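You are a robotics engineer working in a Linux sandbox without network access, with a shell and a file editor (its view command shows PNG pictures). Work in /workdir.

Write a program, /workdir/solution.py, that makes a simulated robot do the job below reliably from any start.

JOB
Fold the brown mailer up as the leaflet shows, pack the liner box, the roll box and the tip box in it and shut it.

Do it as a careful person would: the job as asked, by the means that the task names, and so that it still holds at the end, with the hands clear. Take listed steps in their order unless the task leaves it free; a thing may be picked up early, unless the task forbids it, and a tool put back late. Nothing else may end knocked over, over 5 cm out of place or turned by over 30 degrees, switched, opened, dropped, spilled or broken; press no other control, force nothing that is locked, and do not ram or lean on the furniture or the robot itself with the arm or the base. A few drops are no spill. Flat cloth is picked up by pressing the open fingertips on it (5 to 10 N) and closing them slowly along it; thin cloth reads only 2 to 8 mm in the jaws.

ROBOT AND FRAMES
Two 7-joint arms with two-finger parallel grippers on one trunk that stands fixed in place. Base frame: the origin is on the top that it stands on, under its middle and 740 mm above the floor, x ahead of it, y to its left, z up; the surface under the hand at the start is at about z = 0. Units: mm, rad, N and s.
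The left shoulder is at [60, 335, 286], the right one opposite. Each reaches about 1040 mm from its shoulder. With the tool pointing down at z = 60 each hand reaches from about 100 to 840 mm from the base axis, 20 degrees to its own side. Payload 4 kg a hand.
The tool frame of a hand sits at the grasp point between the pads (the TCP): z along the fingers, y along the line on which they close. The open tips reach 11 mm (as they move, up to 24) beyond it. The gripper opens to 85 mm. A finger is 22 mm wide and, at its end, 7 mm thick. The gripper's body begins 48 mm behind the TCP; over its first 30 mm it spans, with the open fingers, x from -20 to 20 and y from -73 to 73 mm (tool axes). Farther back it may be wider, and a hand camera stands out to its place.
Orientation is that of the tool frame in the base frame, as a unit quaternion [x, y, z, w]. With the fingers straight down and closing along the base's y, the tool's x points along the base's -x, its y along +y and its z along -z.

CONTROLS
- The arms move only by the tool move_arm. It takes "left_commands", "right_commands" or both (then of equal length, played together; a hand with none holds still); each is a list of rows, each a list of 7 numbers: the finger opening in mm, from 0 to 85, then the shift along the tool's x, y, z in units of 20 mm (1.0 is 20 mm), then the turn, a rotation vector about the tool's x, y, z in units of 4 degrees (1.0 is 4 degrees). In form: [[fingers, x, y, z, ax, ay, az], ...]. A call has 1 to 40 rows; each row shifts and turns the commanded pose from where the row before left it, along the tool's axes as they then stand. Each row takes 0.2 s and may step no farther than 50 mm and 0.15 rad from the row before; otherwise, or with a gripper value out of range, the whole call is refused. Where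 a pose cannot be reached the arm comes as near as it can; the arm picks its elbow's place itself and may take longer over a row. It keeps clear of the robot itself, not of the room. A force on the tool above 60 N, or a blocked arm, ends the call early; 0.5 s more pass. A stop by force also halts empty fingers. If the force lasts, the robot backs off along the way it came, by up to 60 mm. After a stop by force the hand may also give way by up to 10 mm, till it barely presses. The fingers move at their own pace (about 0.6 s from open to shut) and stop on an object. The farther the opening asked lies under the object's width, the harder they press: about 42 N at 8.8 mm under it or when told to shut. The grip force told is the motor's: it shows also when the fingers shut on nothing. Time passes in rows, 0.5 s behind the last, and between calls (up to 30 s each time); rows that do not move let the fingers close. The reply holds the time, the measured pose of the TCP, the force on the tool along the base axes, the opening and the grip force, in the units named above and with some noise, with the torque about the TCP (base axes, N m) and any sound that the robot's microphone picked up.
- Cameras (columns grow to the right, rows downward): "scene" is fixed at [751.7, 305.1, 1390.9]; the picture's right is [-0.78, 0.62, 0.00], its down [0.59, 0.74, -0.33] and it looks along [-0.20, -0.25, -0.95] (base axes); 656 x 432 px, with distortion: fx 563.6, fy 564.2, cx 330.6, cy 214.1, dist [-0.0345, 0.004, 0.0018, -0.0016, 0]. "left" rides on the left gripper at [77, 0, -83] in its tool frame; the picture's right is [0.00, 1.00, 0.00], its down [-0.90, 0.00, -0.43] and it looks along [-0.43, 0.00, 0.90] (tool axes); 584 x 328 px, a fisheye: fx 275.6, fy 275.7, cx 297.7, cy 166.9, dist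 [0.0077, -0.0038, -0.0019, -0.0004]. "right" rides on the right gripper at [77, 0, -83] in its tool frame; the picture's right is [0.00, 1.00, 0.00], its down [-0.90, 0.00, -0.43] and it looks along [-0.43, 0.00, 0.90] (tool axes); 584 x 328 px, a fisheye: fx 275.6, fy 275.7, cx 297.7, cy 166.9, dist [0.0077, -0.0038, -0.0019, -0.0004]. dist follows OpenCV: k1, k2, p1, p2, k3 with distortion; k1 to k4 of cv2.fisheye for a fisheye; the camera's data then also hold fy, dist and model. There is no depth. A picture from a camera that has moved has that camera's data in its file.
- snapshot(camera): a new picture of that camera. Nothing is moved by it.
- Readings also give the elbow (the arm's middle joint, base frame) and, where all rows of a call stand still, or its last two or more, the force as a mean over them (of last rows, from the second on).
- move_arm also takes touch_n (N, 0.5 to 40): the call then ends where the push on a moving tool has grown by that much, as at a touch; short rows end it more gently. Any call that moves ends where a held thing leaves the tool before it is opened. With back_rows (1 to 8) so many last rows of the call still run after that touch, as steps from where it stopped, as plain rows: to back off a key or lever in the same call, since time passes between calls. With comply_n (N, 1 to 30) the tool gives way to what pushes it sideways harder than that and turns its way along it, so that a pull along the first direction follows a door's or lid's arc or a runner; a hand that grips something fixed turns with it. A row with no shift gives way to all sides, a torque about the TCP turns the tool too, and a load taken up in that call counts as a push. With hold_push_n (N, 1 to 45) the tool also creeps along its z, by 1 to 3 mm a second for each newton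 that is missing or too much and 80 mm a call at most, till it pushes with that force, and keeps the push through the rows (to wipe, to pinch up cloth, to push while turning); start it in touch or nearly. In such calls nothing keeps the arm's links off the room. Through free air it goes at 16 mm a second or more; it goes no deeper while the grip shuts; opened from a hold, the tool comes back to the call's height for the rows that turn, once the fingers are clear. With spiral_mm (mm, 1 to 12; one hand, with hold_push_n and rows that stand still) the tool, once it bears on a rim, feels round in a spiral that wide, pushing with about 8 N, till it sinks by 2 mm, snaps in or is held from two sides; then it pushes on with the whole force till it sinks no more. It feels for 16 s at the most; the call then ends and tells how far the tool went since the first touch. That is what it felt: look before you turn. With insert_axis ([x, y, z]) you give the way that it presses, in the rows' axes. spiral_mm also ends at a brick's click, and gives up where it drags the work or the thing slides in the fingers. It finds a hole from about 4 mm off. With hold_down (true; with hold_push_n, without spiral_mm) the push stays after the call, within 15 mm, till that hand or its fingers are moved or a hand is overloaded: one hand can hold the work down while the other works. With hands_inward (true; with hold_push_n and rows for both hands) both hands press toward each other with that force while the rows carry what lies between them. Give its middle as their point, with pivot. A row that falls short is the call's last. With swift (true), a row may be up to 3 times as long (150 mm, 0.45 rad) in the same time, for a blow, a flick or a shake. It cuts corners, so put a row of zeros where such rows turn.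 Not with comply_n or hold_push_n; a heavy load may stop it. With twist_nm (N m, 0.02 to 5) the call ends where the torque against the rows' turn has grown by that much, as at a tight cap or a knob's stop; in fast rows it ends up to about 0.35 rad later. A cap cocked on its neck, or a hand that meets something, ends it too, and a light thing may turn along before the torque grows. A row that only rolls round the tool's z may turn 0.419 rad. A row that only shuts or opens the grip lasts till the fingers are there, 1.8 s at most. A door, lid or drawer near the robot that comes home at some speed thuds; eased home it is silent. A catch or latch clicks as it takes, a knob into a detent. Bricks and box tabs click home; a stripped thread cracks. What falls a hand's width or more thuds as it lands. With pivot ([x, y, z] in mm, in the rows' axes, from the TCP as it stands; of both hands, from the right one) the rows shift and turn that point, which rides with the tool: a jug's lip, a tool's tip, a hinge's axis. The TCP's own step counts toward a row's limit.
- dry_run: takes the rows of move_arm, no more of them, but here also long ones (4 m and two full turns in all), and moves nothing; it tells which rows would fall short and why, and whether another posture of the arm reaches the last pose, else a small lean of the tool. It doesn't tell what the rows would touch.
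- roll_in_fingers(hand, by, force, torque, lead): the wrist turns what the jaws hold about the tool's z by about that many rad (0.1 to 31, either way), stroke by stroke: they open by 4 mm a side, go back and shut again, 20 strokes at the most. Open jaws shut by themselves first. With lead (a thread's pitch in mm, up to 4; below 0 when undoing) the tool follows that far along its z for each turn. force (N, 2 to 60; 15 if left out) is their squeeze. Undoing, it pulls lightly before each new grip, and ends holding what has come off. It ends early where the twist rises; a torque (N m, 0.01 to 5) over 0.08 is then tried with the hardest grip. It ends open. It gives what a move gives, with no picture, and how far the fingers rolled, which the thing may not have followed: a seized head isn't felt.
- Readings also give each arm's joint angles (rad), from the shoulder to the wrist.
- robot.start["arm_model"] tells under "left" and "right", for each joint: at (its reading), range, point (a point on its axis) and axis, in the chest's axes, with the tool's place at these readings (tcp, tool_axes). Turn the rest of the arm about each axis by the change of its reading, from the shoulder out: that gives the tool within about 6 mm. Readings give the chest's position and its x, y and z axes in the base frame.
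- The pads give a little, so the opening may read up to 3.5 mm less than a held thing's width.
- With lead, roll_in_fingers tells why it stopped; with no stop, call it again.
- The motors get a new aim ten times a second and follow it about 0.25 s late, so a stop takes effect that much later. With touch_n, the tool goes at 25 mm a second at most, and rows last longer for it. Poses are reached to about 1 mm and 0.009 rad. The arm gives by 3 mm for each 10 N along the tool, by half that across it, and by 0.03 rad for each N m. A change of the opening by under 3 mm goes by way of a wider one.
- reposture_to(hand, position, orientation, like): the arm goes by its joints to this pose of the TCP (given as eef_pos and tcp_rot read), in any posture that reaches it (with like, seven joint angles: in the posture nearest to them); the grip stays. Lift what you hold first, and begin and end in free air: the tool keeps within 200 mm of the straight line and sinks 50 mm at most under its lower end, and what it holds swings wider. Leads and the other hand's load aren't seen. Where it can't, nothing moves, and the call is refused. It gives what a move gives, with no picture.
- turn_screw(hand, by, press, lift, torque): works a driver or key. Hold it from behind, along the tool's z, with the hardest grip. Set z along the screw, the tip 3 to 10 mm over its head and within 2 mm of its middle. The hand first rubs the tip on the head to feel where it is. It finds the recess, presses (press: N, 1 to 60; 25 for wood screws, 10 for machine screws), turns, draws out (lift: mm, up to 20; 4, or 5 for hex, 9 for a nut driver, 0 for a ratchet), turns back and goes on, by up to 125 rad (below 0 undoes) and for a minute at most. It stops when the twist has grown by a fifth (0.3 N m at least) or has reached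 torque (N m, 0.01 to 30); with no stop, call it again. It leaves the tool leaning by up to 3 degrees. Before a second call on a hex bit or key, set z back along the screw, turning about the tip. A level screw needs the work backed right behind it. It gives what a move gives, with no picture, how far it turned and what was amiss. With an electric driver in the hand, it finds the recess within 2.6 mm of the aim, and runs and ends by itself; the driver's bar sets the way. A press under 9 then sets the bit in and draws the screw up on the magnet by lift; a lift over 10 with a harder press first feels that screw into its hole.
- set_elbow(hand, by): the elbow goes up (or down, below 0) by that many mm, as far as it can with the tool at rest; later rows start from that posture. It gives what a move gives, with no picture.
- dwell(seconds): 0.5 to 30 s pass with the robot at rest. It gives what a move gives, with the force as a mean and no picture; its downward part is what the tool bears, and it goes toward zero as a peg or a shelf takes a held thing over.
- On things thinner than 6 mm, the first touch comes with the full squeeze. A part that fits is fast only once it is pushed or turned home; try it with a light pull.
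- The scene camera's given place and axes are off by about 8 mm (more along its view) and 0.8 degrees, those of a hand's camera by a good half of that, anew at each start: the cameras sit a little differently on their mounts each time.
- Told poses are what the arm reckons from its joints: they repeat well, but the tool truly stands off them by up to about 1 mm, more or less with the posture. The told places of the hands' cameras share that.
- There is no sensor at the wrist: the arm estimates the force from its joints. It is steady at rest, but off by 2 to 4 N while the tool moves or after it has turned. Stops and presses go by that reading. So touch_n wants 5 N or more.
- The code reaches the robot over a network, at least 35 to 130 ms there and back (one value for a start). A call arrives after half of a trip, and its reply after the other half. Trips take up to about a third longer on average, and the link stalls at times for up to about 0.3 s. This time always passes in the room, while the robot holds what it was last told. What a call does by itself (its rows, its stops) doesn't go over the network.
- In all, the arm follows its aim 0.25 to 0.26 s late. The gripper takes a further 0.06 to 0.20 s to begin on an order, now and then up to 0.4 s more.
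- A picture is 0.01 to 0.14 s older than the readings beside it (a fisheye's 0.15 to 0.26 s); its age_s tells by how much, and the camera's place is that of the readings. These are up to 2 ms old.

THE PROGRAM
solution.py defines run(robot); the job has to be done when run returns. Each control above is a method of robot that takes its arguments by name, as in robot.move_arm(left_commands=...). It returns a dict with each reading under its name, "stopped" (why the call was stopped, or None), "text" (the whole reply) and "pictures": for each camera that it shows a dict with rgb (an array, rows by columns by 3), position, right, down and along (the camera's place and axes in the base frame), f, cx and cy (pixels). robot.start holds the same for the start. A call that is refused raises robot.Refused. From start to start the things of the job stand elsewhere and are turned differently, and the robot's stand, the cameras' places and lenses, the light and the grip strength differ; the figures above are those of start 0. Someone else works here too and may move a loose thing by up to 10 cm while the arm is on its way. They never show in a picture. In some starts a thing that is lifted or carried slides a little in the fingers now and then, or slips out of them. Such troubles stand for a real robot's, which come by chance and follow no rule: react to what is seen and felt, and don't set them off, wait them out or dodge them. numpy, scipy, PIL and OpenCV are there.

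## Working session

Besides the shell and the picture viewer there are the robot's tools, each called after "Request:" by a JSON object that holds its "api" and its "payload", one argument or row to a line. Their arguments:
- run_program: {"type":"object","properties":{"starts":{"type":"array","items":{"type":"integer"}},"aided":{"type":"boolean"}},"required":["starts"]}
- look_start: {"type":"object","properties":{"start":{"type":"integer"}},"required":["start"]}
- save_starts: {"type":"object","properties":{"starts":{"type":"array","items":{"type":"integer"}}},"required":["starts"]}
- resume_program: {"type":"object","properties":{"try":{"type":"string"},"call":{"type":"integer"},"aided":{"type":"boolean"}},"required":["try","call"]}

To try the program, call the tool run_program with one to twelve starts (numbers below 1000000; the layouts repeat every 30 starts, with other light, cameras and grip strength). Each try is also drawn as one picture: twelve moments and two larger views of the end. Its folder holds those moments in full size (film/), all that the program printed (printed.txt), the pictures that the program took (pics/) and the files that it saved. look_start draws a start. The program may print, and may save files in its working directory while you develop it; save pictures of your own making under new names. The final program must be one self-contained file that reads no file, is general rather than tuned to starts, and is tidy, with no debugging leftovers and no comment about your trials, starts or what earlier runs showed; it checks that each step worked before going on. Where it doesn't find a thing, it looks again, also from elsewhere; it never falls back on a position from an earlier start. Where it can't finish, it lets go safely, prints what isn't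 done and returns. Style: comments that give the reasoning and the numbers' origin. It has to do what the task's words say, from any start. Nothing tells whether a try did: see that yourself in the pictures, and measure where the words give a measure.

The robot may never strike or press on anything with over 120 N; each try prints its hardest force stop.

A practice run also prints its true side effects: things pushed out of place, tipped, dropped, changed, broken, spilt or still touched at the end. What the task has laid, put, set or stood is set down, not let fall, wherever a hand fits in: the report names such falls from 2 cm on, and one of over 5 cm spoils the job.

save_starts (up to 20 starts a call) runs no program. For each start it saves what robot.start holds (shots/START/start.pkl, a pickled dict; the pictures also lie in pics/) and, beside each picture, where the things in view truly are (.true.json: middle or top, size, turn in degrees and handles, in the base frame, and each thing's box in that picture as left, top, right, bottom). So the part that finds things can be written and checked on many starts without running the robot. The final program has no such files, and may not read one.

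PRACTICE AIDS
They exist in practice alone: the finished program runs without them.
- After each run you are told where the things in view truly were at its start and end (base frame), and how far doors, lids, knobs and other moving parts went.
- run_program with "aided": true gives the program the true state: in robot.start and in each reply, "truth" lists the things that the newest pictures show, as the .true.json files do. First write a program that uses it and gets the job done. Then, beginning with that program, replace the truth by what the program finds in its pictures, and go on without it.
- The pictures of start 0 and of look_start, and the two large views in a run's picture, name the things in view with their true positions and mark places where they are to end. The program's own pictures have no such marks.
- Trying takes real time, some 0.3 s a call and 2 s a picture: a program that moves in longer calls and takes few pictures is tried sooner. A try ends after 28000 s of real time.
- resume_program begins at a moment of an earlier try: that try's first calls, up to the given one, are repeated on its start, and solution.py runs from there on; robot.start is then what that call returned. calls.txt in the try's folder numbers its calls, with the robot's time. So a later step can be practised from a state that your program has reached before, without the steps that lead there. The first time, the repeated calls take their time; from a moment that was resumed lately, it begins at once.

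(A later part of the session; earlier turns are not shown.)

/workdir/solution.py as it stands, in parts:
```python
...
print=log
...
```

```bash
cd /workdir && for s in 25 10 6 9; do echo == $s; cut -c1-200 runs/057_start$s/log.txt | grep -v "look_from | M[^T]*$" | grep -v "look_from |   $"| grep -v "^#.*swing" | grep -v "pick |\|set_down |\|step_aside\|put_on"; done
```

```text
== 25
=== 0 test after call 0 wall 0
#1 L[420 186 306] F[ 1  0 -2] R[ 425 -177  305] F[-5 -6 -2] unwind |   
FIT 0.98 at [437.5 -51.1] 103.3 true-est M[1 0 y-0] 
FIT 0.98 at [437.2 -51.1] 103.3 true-est M[1 -0 y-0] 
NEAREST roll box [186.4 350.3   0. ] 37.78444807608945 -4.703695191313443
DRAW roll box [186.4 350.3   0. ] 37.78444807608945
   DRY right hand would fall short: row 14, 15 (row 14: the arm would meet the robot's body; short by 51.0 mm and 0.0 rad; another posture of the arm reaches the last pose)
   DRY right hand would fall short: row 14, 15 (row 14: the arm would meet the other arm; short by 49.0 mm and 0.0 rad; another posture of the arm reaches the last pose)
   DRY right hand would fall short: row 14, 15 (row 14: the arm would meet the robot's body; short by 51.0 mm and 0.0 rad; another posture of the arm reaches the last pose)
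   DRY right hand would fall short: row 14, 15 (row 14: the arm would meet the other arm; short by 49.0 mm and 0.0 rad; another posture of the arm reaches the last pose)
#42 L[135 339 116] F[1 1 0] !l sw-66 q4=2.44 approach | M[1 -0 y-0]  
#43 !l sw-40 q4=2.44 SET_ELBOW lift_elbow | M[1 -0 y-0]  
#44 L[202 363  30] F[0 2 0] !l sw-43 draw_out | M[1 -0 y-0]  
#45 L[202 362  18] F[-1  0  1] !l sw-43 draw_out | M[1 -0 y-0]  
#46 L[151 352  18] F[2 1 8] !l sw-41 draw_out | M[1 -0 y-0]  
#47 L[135 341 114] F[-1  0 -1] !l sw-39 q4=2.44 draw_out | M[1 -0 y-0]  
DRAWN [135. 340.   0.] [137.0, 338.0, 8.0] -142.0
#48 L[136 340 127] F[-1  0  0] R[ 145 -650  331] F[-7 -5 -2] !l sw-39 q4=2.44 look_from | M[1 -0 y-0]  TEXT left hand out of reach, approached as far as the arm can: row 1 (row 1: the arm would meet t
test: a pose was out of reach
#49 L[176 343 126] F[ 1 -1  1] !l sw-40 recover | M[1 -0 y-0]  
#50 L[206 345 190] F[ 0  0 -1] !l sw-38 recover | M[1 -0 y-0]  
DRAW roll box [136.  336.6   0. ] 35.66890171550122
#85 R[210 260 115] F[-4 -6 -2] approach | M[1 -0 y-0]  
#86 R[152 348  28] F[-6 -4  1] draw_out | M[1 -0 y-0]  
#87 R[153 348  17] F[0 0 0] draw_out | M[1 -0 y-0]  
#88 R[226 273  17] F[-1  3  3] draw_out | M[1 -0 y-0]  
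#89 R[210 260 115] F[ 2 -2 -3] draw_out | M[1 -0 y-0]  
DRAWN [210. 260.   0.] [209.0, 265.0, 8.0] -149.0
#91 R[210 260 114] F[ 0 -2 -2] g70 approach | M[1 -0 y-0]  
hover_over roll box ('right', np.float64(30.914855495777644)) [210.4 263.7] 31 err [ 1.4 -1.3] -0
PICKED right [210.4 263.7   0. ] 30.91485549577764
FIT 0.96 at [437.9 -51.3] 103.3 true-est M[2 1 y-0] 
END call 107 wall 540 {}
== 10
=== 0 test after call 0 wall 0
#1 L[485 246 306] F[-2  0 -2] R[ 490 -235  306] F[-3 -2  4] unwind |   
FIT 0.98 at [464.6 -41.3] 43.5 true-est M[-0 -1 y0] 
NEAREST roll box [191.  318.7   0. ] 73.83928907556498 0.03177206462015647
DRAW roll box [191.  318.7   0. ] 73.83928907556498
   DRY right hand would fall short: row 10, 11 (row 10: the arm would meet the robot's body; short by 29.0 mm and 0.0 rad; another posture of the arm reaches the last pose)
   DRY right hand would fall short: row 10, 11 (row 10: the arm would meet the other arm; short by 34.0 mm and 0.0 rad; another posture of the arm reaches the last pose)
   DRY right hand would fall short: row 10, 11 (row 10: the arm would meet the other arm; short by 31.0 mm and 0.0 rad; another posture of the arm reaches the last pose)
   DRY right hand would fall short: row 10, 11 (row 10: the arm would meet the robot's body; short by 29.0 mm and 0.0 rad; another posture of the arm reaches the last pose)
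   DRY right hand would fall short: row 10, 11 (row 10: the arm would meet the other arm; short by 34.0 mm and 0.0 rad; another posture of the arm reaches the last pose)
   DRY right hand would fall short: row 10, 11 (row 10: the arm would meet the other arm; short by 31.0 mm and 0.0 rad; another posture of the arm reaches the last pose)
#37 L[145 325 115] F[-2  0 -4] !l sw-72 q4=2.45 approach | M[-0 -1 y0]  
#38 !l sw-48 q4=2.44 SET_ELBOW lift_elbow | M[-0 -1 y0]  
#39 L[197 338  30] F[-3  0 -1] !l sw-49 draw_out | M[-0 -1 y0]  
#40 L[197 339  18] F[ 0 -1  2] !l sw-49 draw_out | M[-0 -1 y0]  
#41 L[152 344  18] F[3 0 5] !l sw-49 draw_out | M[-0 -1 y0]  
#42 L[145 324 115] F[ 0  0 -1] !l sw-48 q4=2.45 draw_out | M[-0 -1 y0]  
DRAWN [145. 325.   0.] [147.0, 321.0, 8.0] 73.0
#43 L[148 324 172] F[ 1  0 -1] R[ 145 -650  330] F[-3 -2  4] !l sw-3 q1=-2.94 q4=2.42 !r sw71 look_from | M[-0 -1 y0]  TEXT left hand out of reach, approached as far as the arm can: row 2 (row 2: the 
test: a pose was out of reach
#44 L[188 319 172] F[ 1  1 -2] recover | M[-0 -1 y0]  
#45 L[208 318 240] F[ 2  0 -1] recover | M[-0 -1 y0]  
DRAW roll box [145.9 324.1   0. ] 73.54958581310463
#67 R[205 246 115] F[-2 -2  5] approach | M[-0 -1 y0]  
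#68 R[152 344  28] F[-4 -1  4] !r sw57 draw_out | M[-0 -1 y0]  
#69 R[153 344  17] F[1 1 2] !r sw58 draw_out | M[-0 -1 y0]  
#70 R[211 267  17] F[0 3 3] !r sw57 draw_out | M[-0 -1 y0]  
#71 R[204 245 115] F[ 0 -1 -1] draw_out | M[-0 -1 y0]  
DRAWN [205. 245.   0.] [203.0, 246.0, 8.0] 70.0
#73 R[204 245 115] F[ 2 -1  1] g70 !r sw50 approach | M[-0 -1 y0]  
hover_over roll box ('right', np.float64(69.21594385505766)) [202.8 245.7] 69 err [-0.2 -0.3] -1
PICKED right [202.8 245.7   0. ] 69.21594385505766
FIT 0.96 at [464.6 -41.2] 43.5 true-est M[-0 -1 y0] 
END call 89 wall 482 {}
== 6
=== 0 test after call 0 wall 0
#1 L[541  52 306] F[-5  1 -5] R[ 356 -291  317] F[ 3 -2  0] unwind |   
FIT 0.98 at [ 413.  -128.3] 144.5 true-est M[-0 -2 y1] 
FIT 0.97 at [ 412.8 -127.9] 144.5 true-est M[-0 -1 y1] 
NEAREST roll box [108.4 -43.1   0. ] 43.3724093066414 4.686676676327508
DRAW roll box [108.4 -43.1   0. ] 43.3724093066414
#31 L[ 80 -30 115] F[-4  2 -2] approach | M[-0 -1 y1]  
#32 L[123 -29  28] F[-5  0 -2] draw_out | M[-0 -1 y1]  
#33 L[123 -29  17] F[1 1 1] draw_out | M[-0 -1 y1]  
#34 L[ 98 -18  17] F[ 3 -1  5] draw_out | M[-0 -1 y1]  
#35 L[ 80 -30 115] F[1 1 0] draw_out | M[-0 -1 y1]  
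DRAWN [ 80. -30.   0.] [87.0, -31.0, 8.0] -131.0
DRAW roll box [ 82.2 -30.2   0. ] 227.2103424734855
#58 L[125 -85 114] F[ 0  0 -2] approach | M[-0 -1 y1]  
#59 L[ 96 -15  28] F[1 0 0] draw_out | M[-0 -1 y1]  
#60 L[ 96 -16  17] F[0 1 1] draw_out | M[-0 -1 y1]  
#61 L[138 -69  17] F[-1  2  5] draw_out | M[-0 -1 y1]  
#62 L[125 -85 115] F[ 1  0 -1] draw_out | M[-0 -1 y1]  
DRAWN [125. -85.   0.] [129.0, -83.0, 8.0] -136.0
#68 R[123 -85 115] F[ 3 -2  0] g71 approach | M[-0 -1 y1]  
#69 SET_ELBOW lift_elbow | M[-0 -1 y1]  TEXT right hand out of reach, approached as far as the arm can: row 1
hover_over roll box ('right', np.float64(404.30417711785384)) [126.8 -84.3] 44 err [-2.2 -1.3] 0
PICKED right [126.8 -84.3   0. ] 44.30417711785385
FIT 0.98 at [ 413.4 -128.5] 144.5 true-est M[0 -2 y1] 
END call 85 wall 417 {}
== 9
=== 0 test after call 0 wall 0
#1 L[513 322 306] F[ 1 -1 -3] R[ 448 -103  306] F[-1 -3  0] unwind |   
FIT 0.98 at [494.  -23.1] 90.2 true-est M[1 1 y-0] 
FIT 0.97 at [493.6 -23.1] 90.0 true-est M[1 1 y-0] 
NEAREST liner box [202.5 329.6   0. ] 93.6873172497976 10.557866533083995
DRAW liner box [202.5 329.6   0. ] 93.6873172497976
   DRY right hand would fall short: row 13, 14 (row 13: the arm would meet the robot's body; short by 22.0 mm and 0.0 rad; another posture of the arm reaches the last pose)
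   DRY right hand would fall short: row 13 (row 13: the arm would meet the other arm; short by 19.0 mm and 0.0 rad; another posture of the arm reaches the last pose)
   DRY right hand would fall short: row 14 (row 14: the arm would meet the other arm; short by 15.0 mm and 0.0 rad; another posture of the arm reaches the last pose)
   DRY right hand would fall short: row 13, 14 (row 13: the arm would meet the other arm; short by 52.0 mm and 0.0 rad; another posture of the arm reaches the last pose)
   DRY right hand would fall short: row 13 (row 13: the arm would meet the other arm; short by 9.0 mm and 0.0 rad; another posture of the arm reaches the last pose)
   DRY right hand would fall short: row 13, 14 (row 13: the arm would meet the robot's body; short by 22.0 mm and 0.0 rad; another posture of the arm reaches the last pose)
   DRY right hand would fall short: row 13 (row 13: the arm would meet the other arm; short by 19.0 mm and 0.0 rad; another posture of the arm reaches the last pose)
   DRY right hand would fall short: row 14 (row 14: the arm would meet the other arm; short by 15.0 mm and 0.0 rad; another posture of the arm reaches the last pose)
   DRY right hand would fall short: row 13, 14 (row 13: the arm would meet the other arm; short by 52.0 mm and 0.0 rad; another posture of the arm reaches the last pose)
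   DRY right hand would fall short: row 13 (row 13: the arm would meet the other arm; short by 9.0 mm and 0.0 rad; another posture of the arm reaches the last pose)
#52 L[160 329 116] F[ 1 -1 -2] !l sw-72 q4=2.45 approach | M[1 1 y-0]  
#53 !l sw-59 q4=2.45 SET_ELBOW lift_elbow | M[1 1 y-0]  
#54 L[204 296  29] F[ 0 -1 -4] !l sw-65 draw_out | M[1 1 y-0]  
#55 L[205 297  18] F[0 0 2] !l sw-65 draw_out | M[1 1 y-0]  
#56 L[164 296  18] F[3 0 9] !l sw-64 draw_out | M[1 1 y-0]  
#57 L[160 329 115] F[0 1 0] !l sw-59 q4=2.45 draw_out | M[1 1 y-0]  
DRAWN [160. 330.   0.] [162.0, 328.0, 8.0] 93.0
DRAW liner box [160.8 329.6   0. ] 93.33155695440692
#80 R[176 209 115] F[ 0 -2  1] approach | M[1 1 y-0]  
#81 R[165 296  29] F[ 0 -4  0] !r sw51 draw_out | M[1 1 y-0]  
#82 R[165 296  16] F[-1  1  1] !r sw51 draw_out | M[1 1 y-0]  
#83 R[178 178  16] F[-1  2  4] draw_out | M[1 1 y-0]  
#84 R[174 210 115] F[0 2 0] draw_out | M[1 1 y-0]  
DRAWN [175. 210.   0.] [175.0, 210.0, 8.0] 93.0
#86 R[173 210 114] F[-1  2  0] g66 approach | M[1 1 y-0]  
hover_over liner box ('right', np.float64(93.27164989749771)) [176.  207.6] 93 err [ 1.  -2.4] 0
PICKED right [176.  207.6   0. ] 93.27164989749771
FIT 0.95 at [494.1 -23.7] 90.0 true-est M[2 1 y-0] 
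END call 102 wall 579 {}
```

```bash
cd /workdir && cat src/7_folds.py
```

```text
# --------------------------------------------------------------- the folds
#
# A crease springs back to about 0.63 of how far it was bent (less 7 degrees),
# and most of that set comes within 10 s.  So a fold that has to stand at 90 is
# bent to about 150 and held there.  A flat panel gives no hold from above: a
# fingertip is pressed against its edge, and friction carries the edge up while
# the other hand keeps the blank from sliding.

SET_TIME = 10


def feel_edge(arms, hand, inward, overhang=.3):
    """From 6 above the table beside a panel, feel for the table and then for the panel's edge.  Gives the tip there.

    Beyond the table's edge the tip goes to height `overhang` instead.
    """
    if arms.feel(hand, 0, 0, -10):
        arms.go(hand, arms.pose(hand).shifted(0, 0, .3))
    else:
        arms.go(hand, arms.pose(hand).shifted(0, 0, overhang - arms.pose(hand).tip[2]))
    if not arms.feel(hand, *(23 * vec(*inward))):
        raise Trouble("felt no card's edge")
    return arms.pose(hand).tip


def hold_base(arms, hand, x, y, R):
    """Press the base on the table with 40 N, which resists some 20 N of sideways push."""
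    arms.travel({hand: tip_over(x, y, 6, R)}, 130)
    arms.press(hand, 40)


def fold_front(bench, attempt):
    """The left hand raises the front wall, beside its thumb notch; the right one leans out of its way."""
    arms = bench.arms
    edge = vec(0, -130, 0)

    def at(angle, radius, tilt=15, off=-1.5):
        """The finger's side at that radius from the crease, the wall standing at that angle."""
        y = edge[1] + WALL - radius * cosd(angle) + off * sind(angle)
        z = edge[2] + HALF_CARD + radius * sind(angle) + off * cosd(angle)
        return tip_at((-30, y, z), lean(0, -tilt, 90), 0, (11, 0, 0))

    arms.travel({'right': tip_over(-10, 12, 6, lean(10, 42, 180)), 'left': at(0, 80, 0).shifted(0, 0, 6)}, 120)
    arms.press('right', 40)
    if bench.mailer.angles['front'] < 20:
        edge = feel_edge(arms, 'left', (0, 1, 0)) + (0, 11, 0)
        # Aimed 11 inside the edge, the arm's give presses on it with some 13 N; the blank creeps a little.
        arms.go('left', *[at(0, 60, 0, -1.2)] * 3, step=3)
        creep = arms.tip('left')[1] + 10 - edge[1]
        arms.go('left', *[at(angle, 60 + angle / 60, 0, -1.2) for angle in range(4, 61, 8)])
        # Let go, the wall rests at about 28 degrees, and the finger gets under it.
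        arms.go('left', at(60, 80, 0), at(40, 90, 8), at(8, 85), step=15)
        edge[1] += creep
    arms.go('left', at(20, 58), *[at(angle, 55) for angle in range(30, 155, 12)], *[at(155, 55)] * 3, step=15)
    arms.wait(SET_TIME)
    arms.go('left', *[at(angle, 55) for angle in range(145, 50, -12)], at(60, 100), step=20)
    arms.let_go('right')
    arms.go('right', arms.pose('right').shifted(0, 20, 55))


def fold_back(bench, attempt):
    """The right hand lifts the lid by the far edge of its wing, bends it up from below, and then gets behind the back wall."""
    arms = bench.arms
    # The wing's far edge, near its crease, and that edge's normal.
    corner, normal = vec(103, 232.7, 0), vec(.316, .949, 0)
    square = upright(heading(normal))

    def at(x, y, z, to_x, to_y):
        return tip_at((x, y, z), lean(to_x, to_y, 90), 0, (-11, 0, 0))

    def under_wing(angle, radius, tilt):
        """Polar about the back wall's crease.  The lean outward lets the tuck flap pass the gripper's links."""
        return at(110, HALF_WIDTH + radius * cosd(angle), HALF_CARD + radius * sind(angle), 27, tilt)

    def on_wall(angle, radius=55, tilt=32):
        return at(45, HALF_WIDTH + radius * cosd(angle) + HALF_CARD * sind(angle),
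                  HALF_CARD + radius * sind(angle) - HALF_CARD * cosd(angle), 10, tilt)

    elevation = bench.mailer.angles['back'] + bench.mailer.angles['lid']
    flat, behind = elevation < 5, at(110, 270, 60, 27, 20)
    start = tip_at(corner + 9 * normal + (0, 0, 6), square, 0, (-11, 0, 0)) if flat else behind.shifted(90, 0, 0)
    arms.travel({'left': tip_over(45, -20, 6, lean(-10, -15, -90)), 'right': start}, 130 if flat else 300)
    arms.press('left', 40)
    if flat:
        # A lid that overhangs the table droops a little.
        edge = feel_edge(arms, 'right', -normal, (-3, .3, -7)[attempt % 3]) - 11 * normal

        def lifting(angle, preload=8):
            arm = turn((1, 0, 0), angle) @ (vec(0, 102.6, -1.2) - preload * normal)
            return tip_at(edge - (0, 102.6, -1.2) + arm, square, 0, (-11, 0, 0))

        arms.go('right', *[lifting(0)] * 3, step=3)
        arms.go('right', *[lifting(angle) for angle in range(4, 53, 6)])
        arms.go('right', lifting(52, -10), at(110, 248, 45, 14, 12), step=15)
    if elevation < 35:
        arc = [under_wing(*place) for place in ((6, 170, 22), (15, 165, 24), (28, 158, 27), (40, 152, 27), (52, 146, 25),
                                                (65, 142, 22), (78, 140, 18), (90, 140, 15), (100, 140, 15))]
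        arms.go('right', at(110, 248, 14, 27, 22), *arc, *arc[-1:] * 8, step=15)
        # Let go, the wall rests at about 35 degrees.  A tip that slid sideways instead would catch in the wing's crease.
        arms.go('right', *arc[7:2:-1], behind, step=25)
    arms.go('right', at(45, 260, 30, 14, 20), at(45, 180, 26, 12, 28), on_wall(24, 62), on_wall(36, 60),
            on_wall(48, 58), on_wall(62), step=15)
    arms.go('right', *map(on_wall, (76, 88, 100, 112, 124, 136, 147, 160, 160, 160)), step=15)
    arms.wait(SET_TIME)
    away = on_wall(75).shifted(0, 90, 30)
    arms.go('right', *map(on_wall, range(150, 70, -12)), away, away.shifted(170, 50, 30), step=20)
    arms.let_go('left')


# An ear's lower edge runs 2 mm over the flat side wall and jams on it if the
# wall it hangs on is tipped.  So the finger pushes low at first, leaning away.
# Per step: the ear's angle, the contact's distance from its crease and height, the hand's lean outward and to +Y.
EAR_STROKES = {
    'back ear': ((0, 50, 20, 31, -7), (25, 50, 23, 28, -7), (50, 47, 28, 22, -9), (80, 44, 30, 15, -9),
                 (110, 42, 30, 12, -7), (135, 42, 30, 10, -7), (155, 42, 30, 10, -10)),
    'front ear': ((0, 48, 12, -9, -13), (25, 48, 15, -3, -13), (50, 46, 24, 4, -10), (80, 42, 28, 10, -3),
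                  (110, 42, 28, 12, 2), (135, 42, 28, 12, 4), (153, 42, 28, 12, 5)),
}


def fold_ears(bench, side):
    """Swing both ears of one side in, while the other hand holds the base."""
    arms, hand = bench.arms, HAND[side]
    hold_base(arms, OTHER[hand], -side * 37, 0, lean(-side, 0, -90))
    for ear, end in (('back ear', 1), ('front ear', -1)):
        if bench.mailer.angles[ear, side] > 70:
            continue
        # At the back the hand comes in under the wing, with its camera outward.
        azimuth = 90 - 90 * side if end > 0 else -90
        x, y, z, to_x, to_y = (146, 112, 22, 32, -10) if end > 0 else (140, -114, 11, -10, -13)
        behind = tip_at((side * x, y, z), lean(side * to_x, to_y, azimuth))
        stroke = []
        for angle, radius, height, to_x, to_y in EAR_STROKES[ear]:
            R = turn((1, 0, 0), end * (89 if angle < 30 else 87)) @ turn((0, 1, 0), -side * angle)
            point = vec(side * 95, end * HALF_WIDTH, HALF_CARD) + R @ (side * radius, end * height, -HALF_CARD)
            stroke.append(tip_against(point, -R[:, 2], lean(side * to_x, to_y, azimuth)))
        arms.travel({hand: behind.shifted(side * 45, 0, 10) if end > 0 else behind}, 110)
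        arms.go(hand, behind, behind.shifted(0, -end * 21, 0), *stroke[:3], step=10)
        arms.go(hand, *stroke[3:], stroke[-1], step=15)
        arms.wait(SET_TIME)
        arms.go(hand, *stroke[5:2:-1], stroke[3].shifted(side * 25, 0, 0), stroke[3].shifted(side * 45, 0, 70), step=25)
    if bench.mailer.angles['inner wall', side] < 14:
        crease_inner_wall(arms, side)
    arms.let_go(OTHER[hand])


def side_finger(side, x, z, tilt, gap=0):
    """The back of the inner fingertip at (x, z), across the middle of a side wall, the hand leaning outward by `tilt`."""
    return tip_at((side * x, -6, z), lean(side * tilt, 0, -90), gap, (0, side * (gap / 2 + 7), 0))


def crease_inner_wall(arms, side):
    """Bend an inner wall up to 60 degrees; it then rests at about 28, with room for a finger under it.

    The side has to lie flat on the table for this, or the crease 7 mm farther in gives way instead.
    """
    hand = HAND[side]

    def at(x, z):
        """The finger's flat side at (x, z): its back would ride up on the card.  The camera points away from the leaflet."""
        return tip_at((side * x, -6, z), upright(90 + 90 * side), 0, (11, 0, 0))

    def lifting(angle, radius=65):
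        """The crease is 73 inside the felt edge; 8 of preload make some 14 N."""
        return at(side * x - 11 - 73 + radius * cosd(angle) + 1.2 * sind(angle),
                  z + HALF_CARD + radius * sind(angle) - 1.2 * cosd(angle))

    # The hand turns out here, where its camera clears the other hand.
    arms.travel({hand: side_finger(side, 225, 90, 0)}, 110)
    arms.travel({hand: at(256, 6)}, 110)
    x, _, z = feel_edge(arms, hand, (-side, 0, 0), .8)
    arms.go(hand, *[lifting(0)] * 3, step=3)
    arms.go(hand, *map(lifting, range(4, 69, 8)))
    arms.go(hand, lifting(68, 85), at(235, 90), step=15)


def square_walls(bench, side):
    """Push the lid, with the back wall, and then the front wall upright.

    A side wall only rolls over the ears if these stand at 86 degrees or more.
    Creases keep any angle within some 7 degrees of their rest, and a lid bent
    forward once no longer weighs the back wall down.
    """
    arms, hand = bench.arms, HAND[side]

    def behind_lid(y, z):
        return tip_at((side * 70, y, z), upright(-90), 0, (11, 0, 0))

    def about_foot(angle):
        return behind_lid(HALF_WIDTH + 215 * cosd(angle), 215 * sind(angle))

    def about_rim(angle):
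        return behind_lid(56.5 + 150 * cosd(angle) + HALF_CARD * sind(angle), RIM + 150 * sind(angle))

    def before_wall(y, z=50):
        return tip_at((side * 75, y, z), lean(side * 8, -3, -90), 0, (-11, 0, 0))

    # The holding hand leans out of the lid's way.
    hold_base(arms, OTHER[hand], -side * 37, -3, lean(-side, -17, -90))
    arms.travel({hand: about_foot(33).shifted(side * 150, 0, 0)}, 300)
    arms.go(hand, about_foot(33))
    arms.go(hand, *map(about_foot, range(39, 82, 7)), *map(about_rim, (90, 100, 108, 116, 116)), step=15)
    above = about_rim(65).shifted(0, 0, 70)
    arms.go(hand, *map(about_rim, (100, 85, 65)), above, above.shifted(side * 130, -100, 0))
    arms.travel({hand: before_wall(-100)}, 110)
    arms.go(hand, before_wall(-60), before_wall(-60), before_wall(-80), step=10)
    arms.go(hand, before_wall(-80, 150), before_wall(-80, 150).shifted(side * 140, 0, 0))
    arms.let_go(OTHER[hand])
    bench.mailer.angles.update(front=89, back=88, lid=2)


# How a side stands that was rolled in but is not held by its tabs.
SPRUNG_BACK = {'outer wall': 50, 'wall top': 20, 'inner wall': 72}


def fold_side(bench, side):
    """Raise a side wall and roll it in over the ears till its tabs click."""
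    arms, hand = bench.arms, HAND[side]

    def at(x, z, tilt, gap=0):
        return side_finger(side, x, z, tilt, gap)

    def pads(outer, inner):
        """The two pads' tips at these (x, z)."""
        span, (x, z) = vec(*outer) - inner, (vec(*outer) + inner) / 2
        return tip_at((side * x, -6, z), lean(-side * heading(span), 0, -90), float(norm(span)))

    def on_outer_wall(angle, radius, tilt=35):
        return at(HALF_LENGTH + radius * cosd(angle), HALF_CARD + radius * sind(angle), tilt)

    def astride(y, z, tilt, gap):
        return tip_at((side * 95, y, z), lean(0, -tilt, -90), gap)

    angles = bench.mailer.angles
    if angles['wall top', side] + angles['inner wall', side] < 55:
        # Get under the inner wall and raise the outer wall by it.
        arms.travel({hand: at(260, 30, 12)}, 110)
        arms.go(hand, at(258, 10, 15), at(230, 12, 15), at(215, 24, 20), at(200, 36, 24), at(186, 48, 28),
                on_outer_wall(38, 100, 32), on_outer_wall(50, 100), on_outer_wall(62, 100), on_outer_wall(74, 102),
                on_outer_wall(85, 105), step=15)
        # The inner finger stays on the inner wall while the outer one opens down behind the outer wall ...
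        arms.go(hand, *[at(107, 106, 35, gap) for gap in (10, 20, 30, 40, 50, 60, 70, 70, 70)])
        arms.go(hand, at(90, 110, 35, 70), at(72, 110, 35, 70), pads((117, 65), (60, 105)), pads((112, 58), (53, 92)), step=10)
    else:
        # A side that has sprung back from a roll is gathered from outside, with one finger on each wall.
        gather = [pads((x, z), (x - 45, z + 32)) for x, z in ((215, 48), (150, 52), (134, 50), (120, 57), (106, 58))]
        arms.travel({hand: gather[0]}, 150)
        arms.go(hand, *gather[1:], step=10)
    angles.update({(name, side): angle for name, angle in SPRUNG_BACK.items()})
    # ... and then sweeps the inner wall down against it.
    arms.go(hand, *(pads(outer, inner) for outer, inner in (
        ((107, 52), (49, 79)), ((104, 46), (49, 66)), ((102, 42), (53, 55)), ((101, 38), (60, 45)),
        ((101, 35), (69, 38)), *[((100.5, 33), (78, 33))] * 2)))
    # The wall's top is still aslant.  The hand leans along the wall, loosely so as not to drag it,
    # then pinches the inner wall upright over its slots and presses the top down with its knuckles.
    clicks = arms.clicks
    try:
        arms.go(hand, astride(4, 31, 10, 19), *[astride(15, 28, 20, gap) for gap in (19, 15, 11, 7, 7, 7)],
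                astride(19, 18, 20, 7))
        arms.push(hand, 44)
        if arms.clicks < clicks + 2:
            arms.push(hand, 44)
        if arms.clicks < clicks + 2:
            # The arm's give makes 3 mm some 10 N more, still under the robot's limit of 60.
            arms.go(hand, *[arms.pose(hand).shifted(0, 0, -3)] * 6)
    finally:
        if arms.clicks > clicks:
            latched = {(name, side): 90 for name in (*SPRUNG_BACK, 'front ear', 'back ear')} | {'front': 90, 'back': 90}
            angles.update(latched)
            bench.mailer.fixed.update(latched)
    if arms.clicks == clicks:
        raise Trouble('the side wall did not click')
    leave_wall(arms, side)


def hold_wall(arms):
    """The left hand pinches the finished left wall and presses the mailer on the table by it."""
    def astride(z, gap):
        return tip_at((-94.7, -22, z), lean(0, -22, -90), gap)

    arms.travel({'left': astride(85, 28).shifted(0, -10, 0)}, 130)
    arms.go('left', astride(48, 28), *[astride(48, 3)] * 3, step=15)
    arms.press('left', 20)


def leave_wall(arms, side):
    arms.let_go(HAND[side], 30)
    arms.withdraw(HAND[side], 125)


# With the walls up, the lid's place is given by its elevation: 0 when shut, 90 upright.

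def on_lid(elevation, along):
    """(y, z) in the lid's middle plane, that far from its crease."""
    return vec(HALF_WIDTH, RIM) + along * vec(-cosd(elevation), sind(elevation))


def on_tuck(elevation, fold, along):
    """(y, z) in the tuck flap's middle plane, that far from its crease, with the flap folded by that angle."""
    return on_lid(elevation, LID_LENGTH) + along * vec(-cosd(elevation - fold), sind(elevation - fold))


def tuck_grip(side, R, elevation, fold, gap, back=0):
    """The fingers over the tuck flap from its free edge, their tips 16 short of its crease.

    `R` gives the tool's axes as they would be on an upright flap.
    """
    y, z = on_tuck(elevation, fold, 16 + back)
    R = turn((1, 0, 0), 90 - elevation + fold) @ R
    return Pose(vec(side * 32, y - .5, z) - 24 * R[:, 2], R, gap)


def grip_tuck(arms, side, R):
    """Pinch the tuck flap with the lid leaning back at 103 degrees, which leaves room for the other hand."""
    hand = HAND[side]
    arms.travel({hand: tuck_grip(side, R, 103, 0, 85, 70)}, 300)
    arms.go(hand, *[tuck_grip(side, R, 103, 0, gap) for gap in (85, 60, 40, 20, 8, 0, 0)])
    if arms.gap(hand) < 1.2:
        raise Trouble('missed the tuck flap')


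# Per step: the wing's angle and the hand's lean outward and to +Y.
WING_STROKE = ((-25, 22, 22), (0, 22, 22), (20, 22, 18), (45, 22, 10), (70, 22, 2), (95, 22, -4),
               (120, 20, -9), (140, 16, -12), (160, 10, -13))


def fold_wing(bench, side):
    """Fold one wing in.  The lid's crease is the weaker, so the other hand holds the lid and presses the mailer down by it."""
    arms, hand = bench.arms, HAND[side]
    camera_outward = upright(90 + 90 * side)
    grip_tuck(arms, -side, camera_outward)
    arms.press(OTHER[hand], 16, (0, cosd(103), -sind(103)))
    outward, inside = vec(side, 0, 0), vec(0, -sind(103), -cosd(103))
    stroke = []
    for angle, to_x, to_y in WING_STROKE:
        normal = outward * sind(angle) - inside * cosd(angle)
        point = vec(side * 87, *on_lid(103, 60)) + 45 * (outward * cosd(angle) + inside * sind(angle))
        stroke.append(tip_against(point + HALF_CARD * normal, normal, lean(side * to_x, to_y, -90)))
    beside = stroke[0].shifted(side * 75, 0, 0)
    arms.travel({hand: beside.shifted(0, -130, 0)}, 160)
    arms.go(hand, beside, stroke[0])
    arms.go(hand, *stroke[1:4], step=10)
    arms.go(hand, *stroke[4:], stroke[-1], step=12)
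    arms.wait(SET_TIME)
    arms.go(hand, *stroke[7:3:-1], stroke[4].shifted(side * 25, 0, 0), stroke[4].shifted(side * 70, -50, 30), step=20)
    arms.let_go(OTHER[hand], 40)
    arms.go(OTHER[hand], tuck_grip(-side, camera_outward, 103, 0, 40, 75))


def fold_tuck(bench, attempt):
    """Bend the tuck flap forward with the right hand, the lid giving way backward; the left holds the side wall."""
    arms = bench.arms
    # With its camera outward the wrist would run out of turn; with it inward the hand leans away from the other one.
    R = lean(12, 0, 180)

    def grip(elevation, fold, gap=0, back=0):
        return tuck_grip(1, R, elevation, fold, gap, back)

    hold_wall(arms)
    grip_tuck(arms, 1, R)
    arms.go('right', grip(105, 12), grip(110, 25), grip(116, 38), grip(122, 52), grip(128, 68), grip(133, 84),
            grip(135, 100), grip(135, 100), step=10)
    arms.wait(SET_TIME)
    arms.go('right', grip(130, 85), grip(118, 70), grip(104, 58), step=15)
    arms.go('right', *[grip(104, 58, gap) for gap in (10, 25, 40)], grip(104, 58, 40, 70), step=20)
    leave_wall(arms, -1)


def reopen_lid(bench):
    """Push a lid whose flap has missed the box back by the flap's edge, so that its crease will again bear against a finger."""
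    arms, angles = bench.arms, bench.mailer.angles

    def at(elevation, ahead=0):
        """The flap's edge on the finger's flat side, 25 above the tip."""
        y, z = on_tuck(elevation, angles['tuck'], TUCK_LENGTH)
        return tip_at((50, y - ahead, z), lean(12, -12, -105), 0, (-11, 0, -25))

    arms.travel({'right': at(90 - angles['lid'], 18)}, 270)
    arms.go('right', *map(at, np.linspace(90 - angles['lid'], 115, 10)), step=15)
    arms.wait(SET_TIME)
    arms.go('right', at(100), at(85), at(85, 40), step=20)


def shut_lid(bench, attempt):
    """Bring the lid down between the open fingers: one on the lid, one bending the tuck flap in behind the front wall."""
    arms = bench.arms

    def outside(elevation):
        return HALF_CARD * vec(sind(elevation), cosd(elevation))

    def pushing(elevation, short, slope, gap):
        """The rear pad on the lid, that far short of the tuck's crease, the pads' line rising toward it at `slope`."""
        pad = on_lid(elevation, LID_LENGTH - short) + outside(elevation)
        return tip_at((38, *(pad - gap / 2 * vec(cosd(slope), sind(slope)))), lean(0, -slope, 180), gap)

    def bending(elevation, fold, short, along):
        """The same, with the front pad on the tuck flap."""
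        span = (on_lid(elevation, LID_LENGTH - short) + outside(elevation)
                - on_tuck(elevation, fold, along) - outside(elevation - fold))
        return pushing(elevation, short, heading(span), float(norm(span)))

    # The left hand holds the mailer by the outer edge of its wall's top, out of the lid's way.
    arms.travel({'left': tip_at((-103, -35, 82), lean(-22, -3, 180))}, 130)
    arms.press('left', 25)
    if bench.mailer.angles['lid'] > 20 and bench.mailer.angles['tuck'] < 75:
        reopen_lid(bench)
    start = pushing(112, 12, -15, 85)
    arms.travel({'right': start.shifted(0, 0, 80)}, 270)
    arms.go('right', start)
    arms.go('right', pushing(100, 16, -15, 85), pushing(85, 20, -15, 85), pushing(70, 20, -15, 85),
            pushing(55, 18, -22, 85), pushing(46, 15, -25, 80), *[pushing(46, 15, -25, 58)] * 2, step=15)
    # The flap clears the front wall when bent to 106 degrees or more; from 113 on it brushes the wings.
    arms.go('right', bending(45, 55, 15, 48), bending(44, 70, 22, 48), bending(42, 85, 32, 48), bending(40, 100, 40, 47),
            *[bending(38, 115, 46, 46)] * 2, step=6)
    # The lid lags 3 degrees behind the pad.  The front pad moves up the flap, and lets go when that is 20 deep in the box.
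    # The opening stays exactly as it is: the gripper would make any small change by way of a wider one.
    entry = bending(33, 115, 46, 46), bending(28, 115, 49, 42), bending(24, 114, 51, 36), bending(20, 112, 52, 30)
    arms.go('right', *(pose.opened(arms.aim['right'].gap) for pose in entry), step=4)
    arms.go('right', pushing(17, 50, 5, 62), pushing(12, 45, -8, 70), pushing(7, 40, -10, 70), step=4)
    arms.go('right', pushing(2, 40, -10, 70), pushing(-1, 40, -10, 70), step=3)
    # Only friction holds the lid shut; resting here lets its crease relax.
    arms.wait(SET_TIME)
    arms.go('right', pushing(-1, 40, -10, 70).shifted(0, 0, 40), step=10)
    arms.let_go('left')
```

```bash
cd /workdir && ./mk && cp solution.py final_v1.py && wc solution.py && grep -c "open(" solution.py; awk 'length>130' solution.py | wc -l; python - <<'EOF'
import ast,builtins
src=open('/workdir/solution.py').read(); t=ast.parse(src)
# crude undefined / unused name check
import symtable
top=symtable.symtable(src,'s','exec')
G={s.get_name() for s in top.get_symbols() if s.is_assigned() or s.is_imported()}
used=set()
def walk(tb):
    for s in tb.get_symbols():
        if s.is_referenced() and s.is_global():
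            used.add(s.get_name())
            if s.get_name() not in G and not hasattr(builtins,s.get_name()): print('UNDEF',tb.get_name(),s.get_name())
        if tb.get_type()=='function' and s.is_local() and s.is_assigned() and not s.is_referenced() and not any(s.get_name() in [x.get_name() for x in c.get_symbols()] for c in tb.get_children()) and s.get_name()!='_': print('unused local',tb.get_name(),s.get_name())
    for c in tb.get_children(): walk(c)
walk(top); print('unused globals',G-used)
EOF
```

```text
 1846 11490 89161 solution.py
0
0
unused local box_corners x
unused local box_corners y
unused local pixels mounts
unused local pixels points
unused local between tip_a
unused local between tip_b
unused local route longest
unused local look_from azimuths
unused local fold_back under_wing
unused local in_the_way room
unused local done views
unused globals {'run', 'outline_points'}
```

Request:
{"api": "run_program", "payload": {
  "starts": [84,85,88,89,69,76,80,68,70,81,87,66],
  "aided": false
}}

```text
start 84: the program ran to its end; ended at 1184 s after 363 calls; force stops 0; side effects: none; picture: runs/058_start84/film.png
truly, at the start (base frame, mm): brown mailer middle [451.0, -105.0, 2.0], turned 116.0 degrees; liner box middle [201.0, 265.0, 8.0], turned -122.0 degrees; brown mailer inside top [447.0, -107.0, 3.0], turned 116.0 degrees; roll box middle [357.0, 197.0, 8.0], turned -59.0 degrees; tip box middle [715.0, -273.0, 8.0], turned -97.0 degrees; brown mailer right inner wall middle [360.0, 85.0, 2.0], turned to 0.0 degrees (shut 90.0, open 0.0); brown mailer right front ear middle [483.0, 45.0, 2.0], turned to -0.0 degrees (shut 90.0, open 0.0); brown mailer right wall top middle [377.0, 51.0, 2.0], turned to 0.0 degrees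 (shut 90.0, open 0.0); brown mailer back wall middle [366.0, -146.0, 2.0], turned to -0.0 degrees (shut 90.0, open 0.0); brown mailer left back ear middle [419.0, -255.0, 2.0], turned to 0.0 degrees (shut 90.0, open 0.0); brown mailer right outer wall middle [393.0, 16.0, 2.0], turned to -0.0 degrees (shut 90.0, open 0.0); brown mailer left outer wall middle [509.0, -226.0, 2.0], turned to -0.0 degrees (shut 90.0, open 0.0); brown mailer left wall top middle [525.0, -261.0, 2.0], turned to 0.0 degrees (shut 90.0, open 0.0); brown mailer lid middle [282.0, -186.0, 2.0], turned to -0.0 degrees (shut 90.0, open 0.0); brown mailer left lid wing middle [331.0, -288.0, 2.0], turned to 0.0 degrees (shut 90.0, open 0.0); brown mailer front wall middle [536.0, -64.0, 2.0], turned to 0.0 degrees (shut 90.0, open 0.0)
truly, at the end (base frame, mm): brown mailer left wall top middle [343.0, 106.0, 73.0], turned to 90.4 degrees (shut 90.0, open 0.0); brown mailer right wall top middle [338.0, -84.0, 72.0], turned to 92.0 degrees (shut 90.0, open 0.0); brown mailer left lid wing middle [344.0, 97.0, 45.0], turned to 93.2 degrees (shut 90.0, open 0.0); brown mailer lid middle [341.0, 11.0, 71.0], turned to 90.0 degrees (shut 90.0, open 0.0); brown mailer right lid wing middle [339.0, -74.0, 45.0], turned to 93.3 degrees (shut 90.0, open 0.0); brown mailer left outer wall middle [343.0, 110.0, 37.0], turned to 89.6 degrees (shut 90.0, open 0.0); brown mailer left inner wall middle [343.0, 103.0, 38.0], turned to 89.0 degrees (shut 90.0, open 0.0); brown mailer right outer wall middle [338.0, -87.0, 37.0], turned to 89.6 degrees (shut 90.0, open 0.0); brown mailer right inner wall middle [338.0, -80.0, 37.0], turned to 87.4 degrees (shut 90.0, open 0.0); brown mailer tuck flap middle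 [284.0, 13.0, 38.0], turned to 89.7 degrees (shut 90.0, open 0.0); brown mailer front wall middle [281.0, 13.0, 37.0], turned to 89.2 degrees (shut 90.0, open 0.0); brown mailer back wall middle [399.0, 9.0, 37.0], turned to 91.1 degrees (shut 90.0, open 0.0)
truly, parts that move: brown mailer right inner wall turns from 90 (shut) to 0 (open) degrees: 0 at the start, 0 to 137 on the way, 87.4 at the end; brown mailer right front ear turns from 90 (shut) to 0 (open) degrees: -0 at the start, -39.1 to 149.5 on the way, 89.5 at the end; brown mailer right wall top turns from 90 (shut) to 0 (open) degrees: 0 at the start, 0 to 93.5 on the way, 92 at the end; brown mailer back wall turns from 90 (shut) to 0 (open) degrees: -0 at the start, -0 to 147.4 on the way, 91.1 at the end; brown mailer left back ear turns from 90 (shut) to 0 (open) degrees: 0 at the start, -28.5 to 144.1 on the way, 89.5 at the end; brown mailer right outer wall turns from 90 (shut) to 0 (open) degrees: -0 at the start, -0.1 to 90.4 on the way, 89.6 at the end; brown mailer left outer wall turns from 90 (shut) to 0 (open) degrees: -0 at the start, -0.1 to 90.4 on the way, 89.6 at the end; brown mailer left wall top turns from 90 (shut) to 0 (open) degrees: 0 at the start, -0.1 to 93.8 on the way, 90.4 at the end
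The mailer is folded, packed and shut.

start 85: the program ran to its end; ended at 1216 s after 385 calls; force stops 1, the hardest at 60 N; side effects: none; picture: runs/058_start85/film.png
truly, at the start (base frame, mm): brown mailer middle [437.0, -50.0, 2.0], turned 103.0 degrees; liner box middle [135.0, 132.0, 8.0], turned 178.0 degrees; brown mailer inside top [433.0, -51.0, 3.0], turned 103.0 degrees; roll box middle [188.0, 348.0, 8.0], turned -142.0 degrees; tip box middle [738.0, -267.0, 8.0], turned -22.0 degrees; brown mailer left wall top middle [476.0, -219.0, 2.0], turned to 0.0 degrees (shut 90.0, open 0.0); brown mailer left outer wall middle [467.0, -181.0, 2.0], turned to -0.0 degrees (shut 90.0, open 0.0); brown mailer left inner wall middle [485.0, -256.0, 2.0], turned to 0.0 degrees (shut 90.0, open 0.0); brown mailer left front ear middle [555.0, -147.0, 2.0], turned to -0.0 degrees (shut 90.0, open 0.0); brown mailer left back ear middle [374.0, -190.0, 2.0], turned to 0.0 degrees (shut 90.0, open 0.0); brown mailer front wall middle [528.0, -29.0, 2.0], turned to 0.0 degrees (shut 90.0, open 0.0); brown mailer right inner wall middle [388.0, 155.0, 2.0], turned to 0.0 degrees (shut 90.0, open 0.0); brown mailer back wall middle [345.0, -72.0, 2.0], turned to -0.0 degrees (shut 90.0, open 0.0); brown mailer right wall top middle [397.0, 118.0, 2.0], turned to 0.0 degrees (shut 90.0, open 0.0); brown mailer right outer wall middle [406.0, 80.0, 2.0], turned to -0.0 degrees (shut 90.0, open 0.0); brown mailer left lid wing middle [280.0, -204.0, 2.0], turned to 0.0 degrees (shut 90.0, open 0.0)
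truly, at the end (base frame, mm): brown mailer middle [336.0, 13.0, 2.0], turned -94.0 degrees; brown mailer left wall top middle [343.0, 108.0, 73.0], turned to 89.0 degrees (shut 90.0, open 0.0); brown mailer right wall top middle [330.0, -82.0, 73.0], turned to 89.8 degrees (shut 90.0, open 0.0); brown mailer left lid wing middle [343.0, 99.0, 44.0], turned to 93.3 degrees (shut 90.0, open 0.0); brown mailer lid middle [336.0, 13.0, 71.0], turned to 90.7 degrees (shut 90.0, open 0.0); brown mailer right lid wing middle [331.0, -72.0, 44.0], turned to 93.3 degrees (shut 90.0, open 0.0); brown mailer left outer wall middle [343.0, 112.0, 37.0], turned to 89.6 degrees (shut 90.0, open 0.0); brown mailer left inner wall middle [342.0, 105.0, 38.0], turned to 90.5 degrees (shut 90.0, open 0.0); brown mailer right outer wall middle [330.0, -85.0, 37.0], turned to 89.6 degrees (shut 90.0, open 0.0); brown mailer right inner wall middle [330.0, -78.0, 38.0], turned to 89.7 degrees (shut 90.0, open 0.0); brown mailer tuck flap middle [280.0, 17.0, 37.0], turned to 88.9 degrees (shut 90.0, open 0.0); brown mailer front wall middle [277.0, 18.0, 37.0], turned to 89.1 degrees (shut 90.0, open 0.0); brown mailer back wall middle [394.0, 10.0, 37.0], turned to 91.1 degrees (shut 90.0, open 0.0)
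truly, parts that move: brown mailer left wall top turns from 90 (shut) to 0 (open) degrees: 0 at the start, -0.1 to 92.4 on the way, 89 at the end; brown mailer left outer wall turns from 90 (shut) to 0 (open) degrees: -0 at the start, -0.1 to 90.4 on the way, 89.6 at the end; brown mailer left inner wall turns from 90 (shut) to 0 (open) degrees: 0 at the start, -0.1 to 138.3 on the way, 90.5 at the end; brown mailer left front ear turns from 90 (shut) to 0 (open) degrees: -0 at the start, -37.7 to 151 on the way, 89.5 at the end; brown mailer left back ear turns from 90 (shut) to 0 (open) degrees: 0 at the start, -32.2 to 144.1 on the way, 89.5 at the end; brown mailer front wall turns from 90 (shut) to 0 (open) degrees: 0 at the start, 0 to 149.4 on the way, 89.1 at the end; brown mailer right inner wall turns from 90 (shut) to 0 (open) degrees: 0 at the start, 0 to 136.9 on the way, 89.7 at the end; brown mailer back wall turns from 90 (shut) to 0 (open) degrees: -0 at the start, -0 to 148.1 on the way, 91.1 at the end
The left side wall: stopped in row 3 (right hand): the force on the tool passed its limit at 60 N (the readings are from after the stop); the commanded pose is now the measured one
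The mailer is folded, packed and shut.

start 88: the program ran to its end; ended at 1167 s after 364 calls; force stops 0; side effects: none; picture: runs/058_start88/film.png
truly, at the start (base frame, mm): brown mailer middle [496.0, -21.0, 2.0], turned 144.0 degrees; liner box middle [200.0, 25.0, 8.0], turned 67.0 degrees; brown mailer inside top [494.0, -24.0, 3.0], turned 144.0 degrees; roll box middle [187.0, 276.0, 8.0], turned -15.0 degrees; tip box middle [758.0, -259.0, 8.0], turned -159.0 degrees; brown mailer left lid wing middle [478.0, -239.0, 2.0], turned to 0.0 degrees (shut 90.0, open 0.0); brown mailer left back ear middle [540.0, -168.0, 2.0], turned to 0.0 degrees (shut 90.0, open 0.0); brown mailer lid middle [386.0, -173.0, 2.0], turned to -0.0 degrees (shut 90.0, open 0.0); brown mailer right front ear middle [452.0, 126.0, 2.0], turned to -0.0 degrees (shut 90.0, open 0.0); brown mailer back wall middle [440.0, -98.0, 2.0], turned to -0.0 degrees (shut 90.0, open 0.0); brown mailer tuck flap middle [334.0, -245.0, 2.0], turned to -0.0 degrees (shut 90.0, open 0.0); brown mailer left outer wall middle [604.0, -99.0, 2.0], turned to -0.0 degrees (shut 90.0, open 0.0); brown mailer left wall top middle [636.0, -122.0, 2.0], turned to 0.0 degrees (shut 90.0, open 0.0); brown mailer left inner wall middle [667.0, -145.0, 2.0], turned to 0.0 degrees (shut 90.0, open 0.0); brown mailer front wall middle [551.0, 55.0, 2.0], turned to 0.0 degrees (shut 90.0, open 0.0); brown mailer right wall top middle [356.0, 80.0, 2.0], turned to 0.0 degrees (shut 90.0, open 0.0)
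truly, at the end (base frame, mm): brown mailer left wall top middle [344.0, 105.0, 73.0], turned to 90.5 degrees (shut 90.0, open 0.0); brown mailer right wall top middle [340.0, -86.0, 72.0], turned to 91.3 degrees (shut 90.0, open 0.0); brown mailer left lid wing middle [345.0, 94.0, 45.0], turned to 94.2 degrees (shut 90.0, open 0.0); brown mailer lid middle [342.0, 9.0, 71.0], turned to 90.4 degrees (shut 90.0, open 0.0); brown mailer right lid wing middle [341.0, -75.0, 45.0], turned to 94.6 degrees (shut 90.0, open 0.0); brown mailer left outer wall middle [344.0, 108.0, 37.0], turned to 89.6 degrees (shut 90.0, open 0.0); brown mailer left inner wall middle [344.0, 101.0, 38.0], turned to 89.0 degrees (shut 90.0, open 0.0); brown mailer right outer wall middle [340.0, -89.0, 37.0], turned to 89.6 degrees (shut 90.0, open 0.0); brown mailer right inner wall middle [340.0, -82.0, 37.0], turned to 88.1 degrees (shut 90.0, open 0.0); brown mailer tuck flap middle [286.0, 11.0, 38.0], turned to 89.3 degrees (shut 90.0, open 0.0); brown mailer front wall middle [283.0, 11.0, 37.0], turned to 89.2 degrees (shut 90.0, open 0.0); brown mailer back wall middle [400.0, 8.0, 37.0], turned to 91.1 degrees (shut 90.0, open 0.0)
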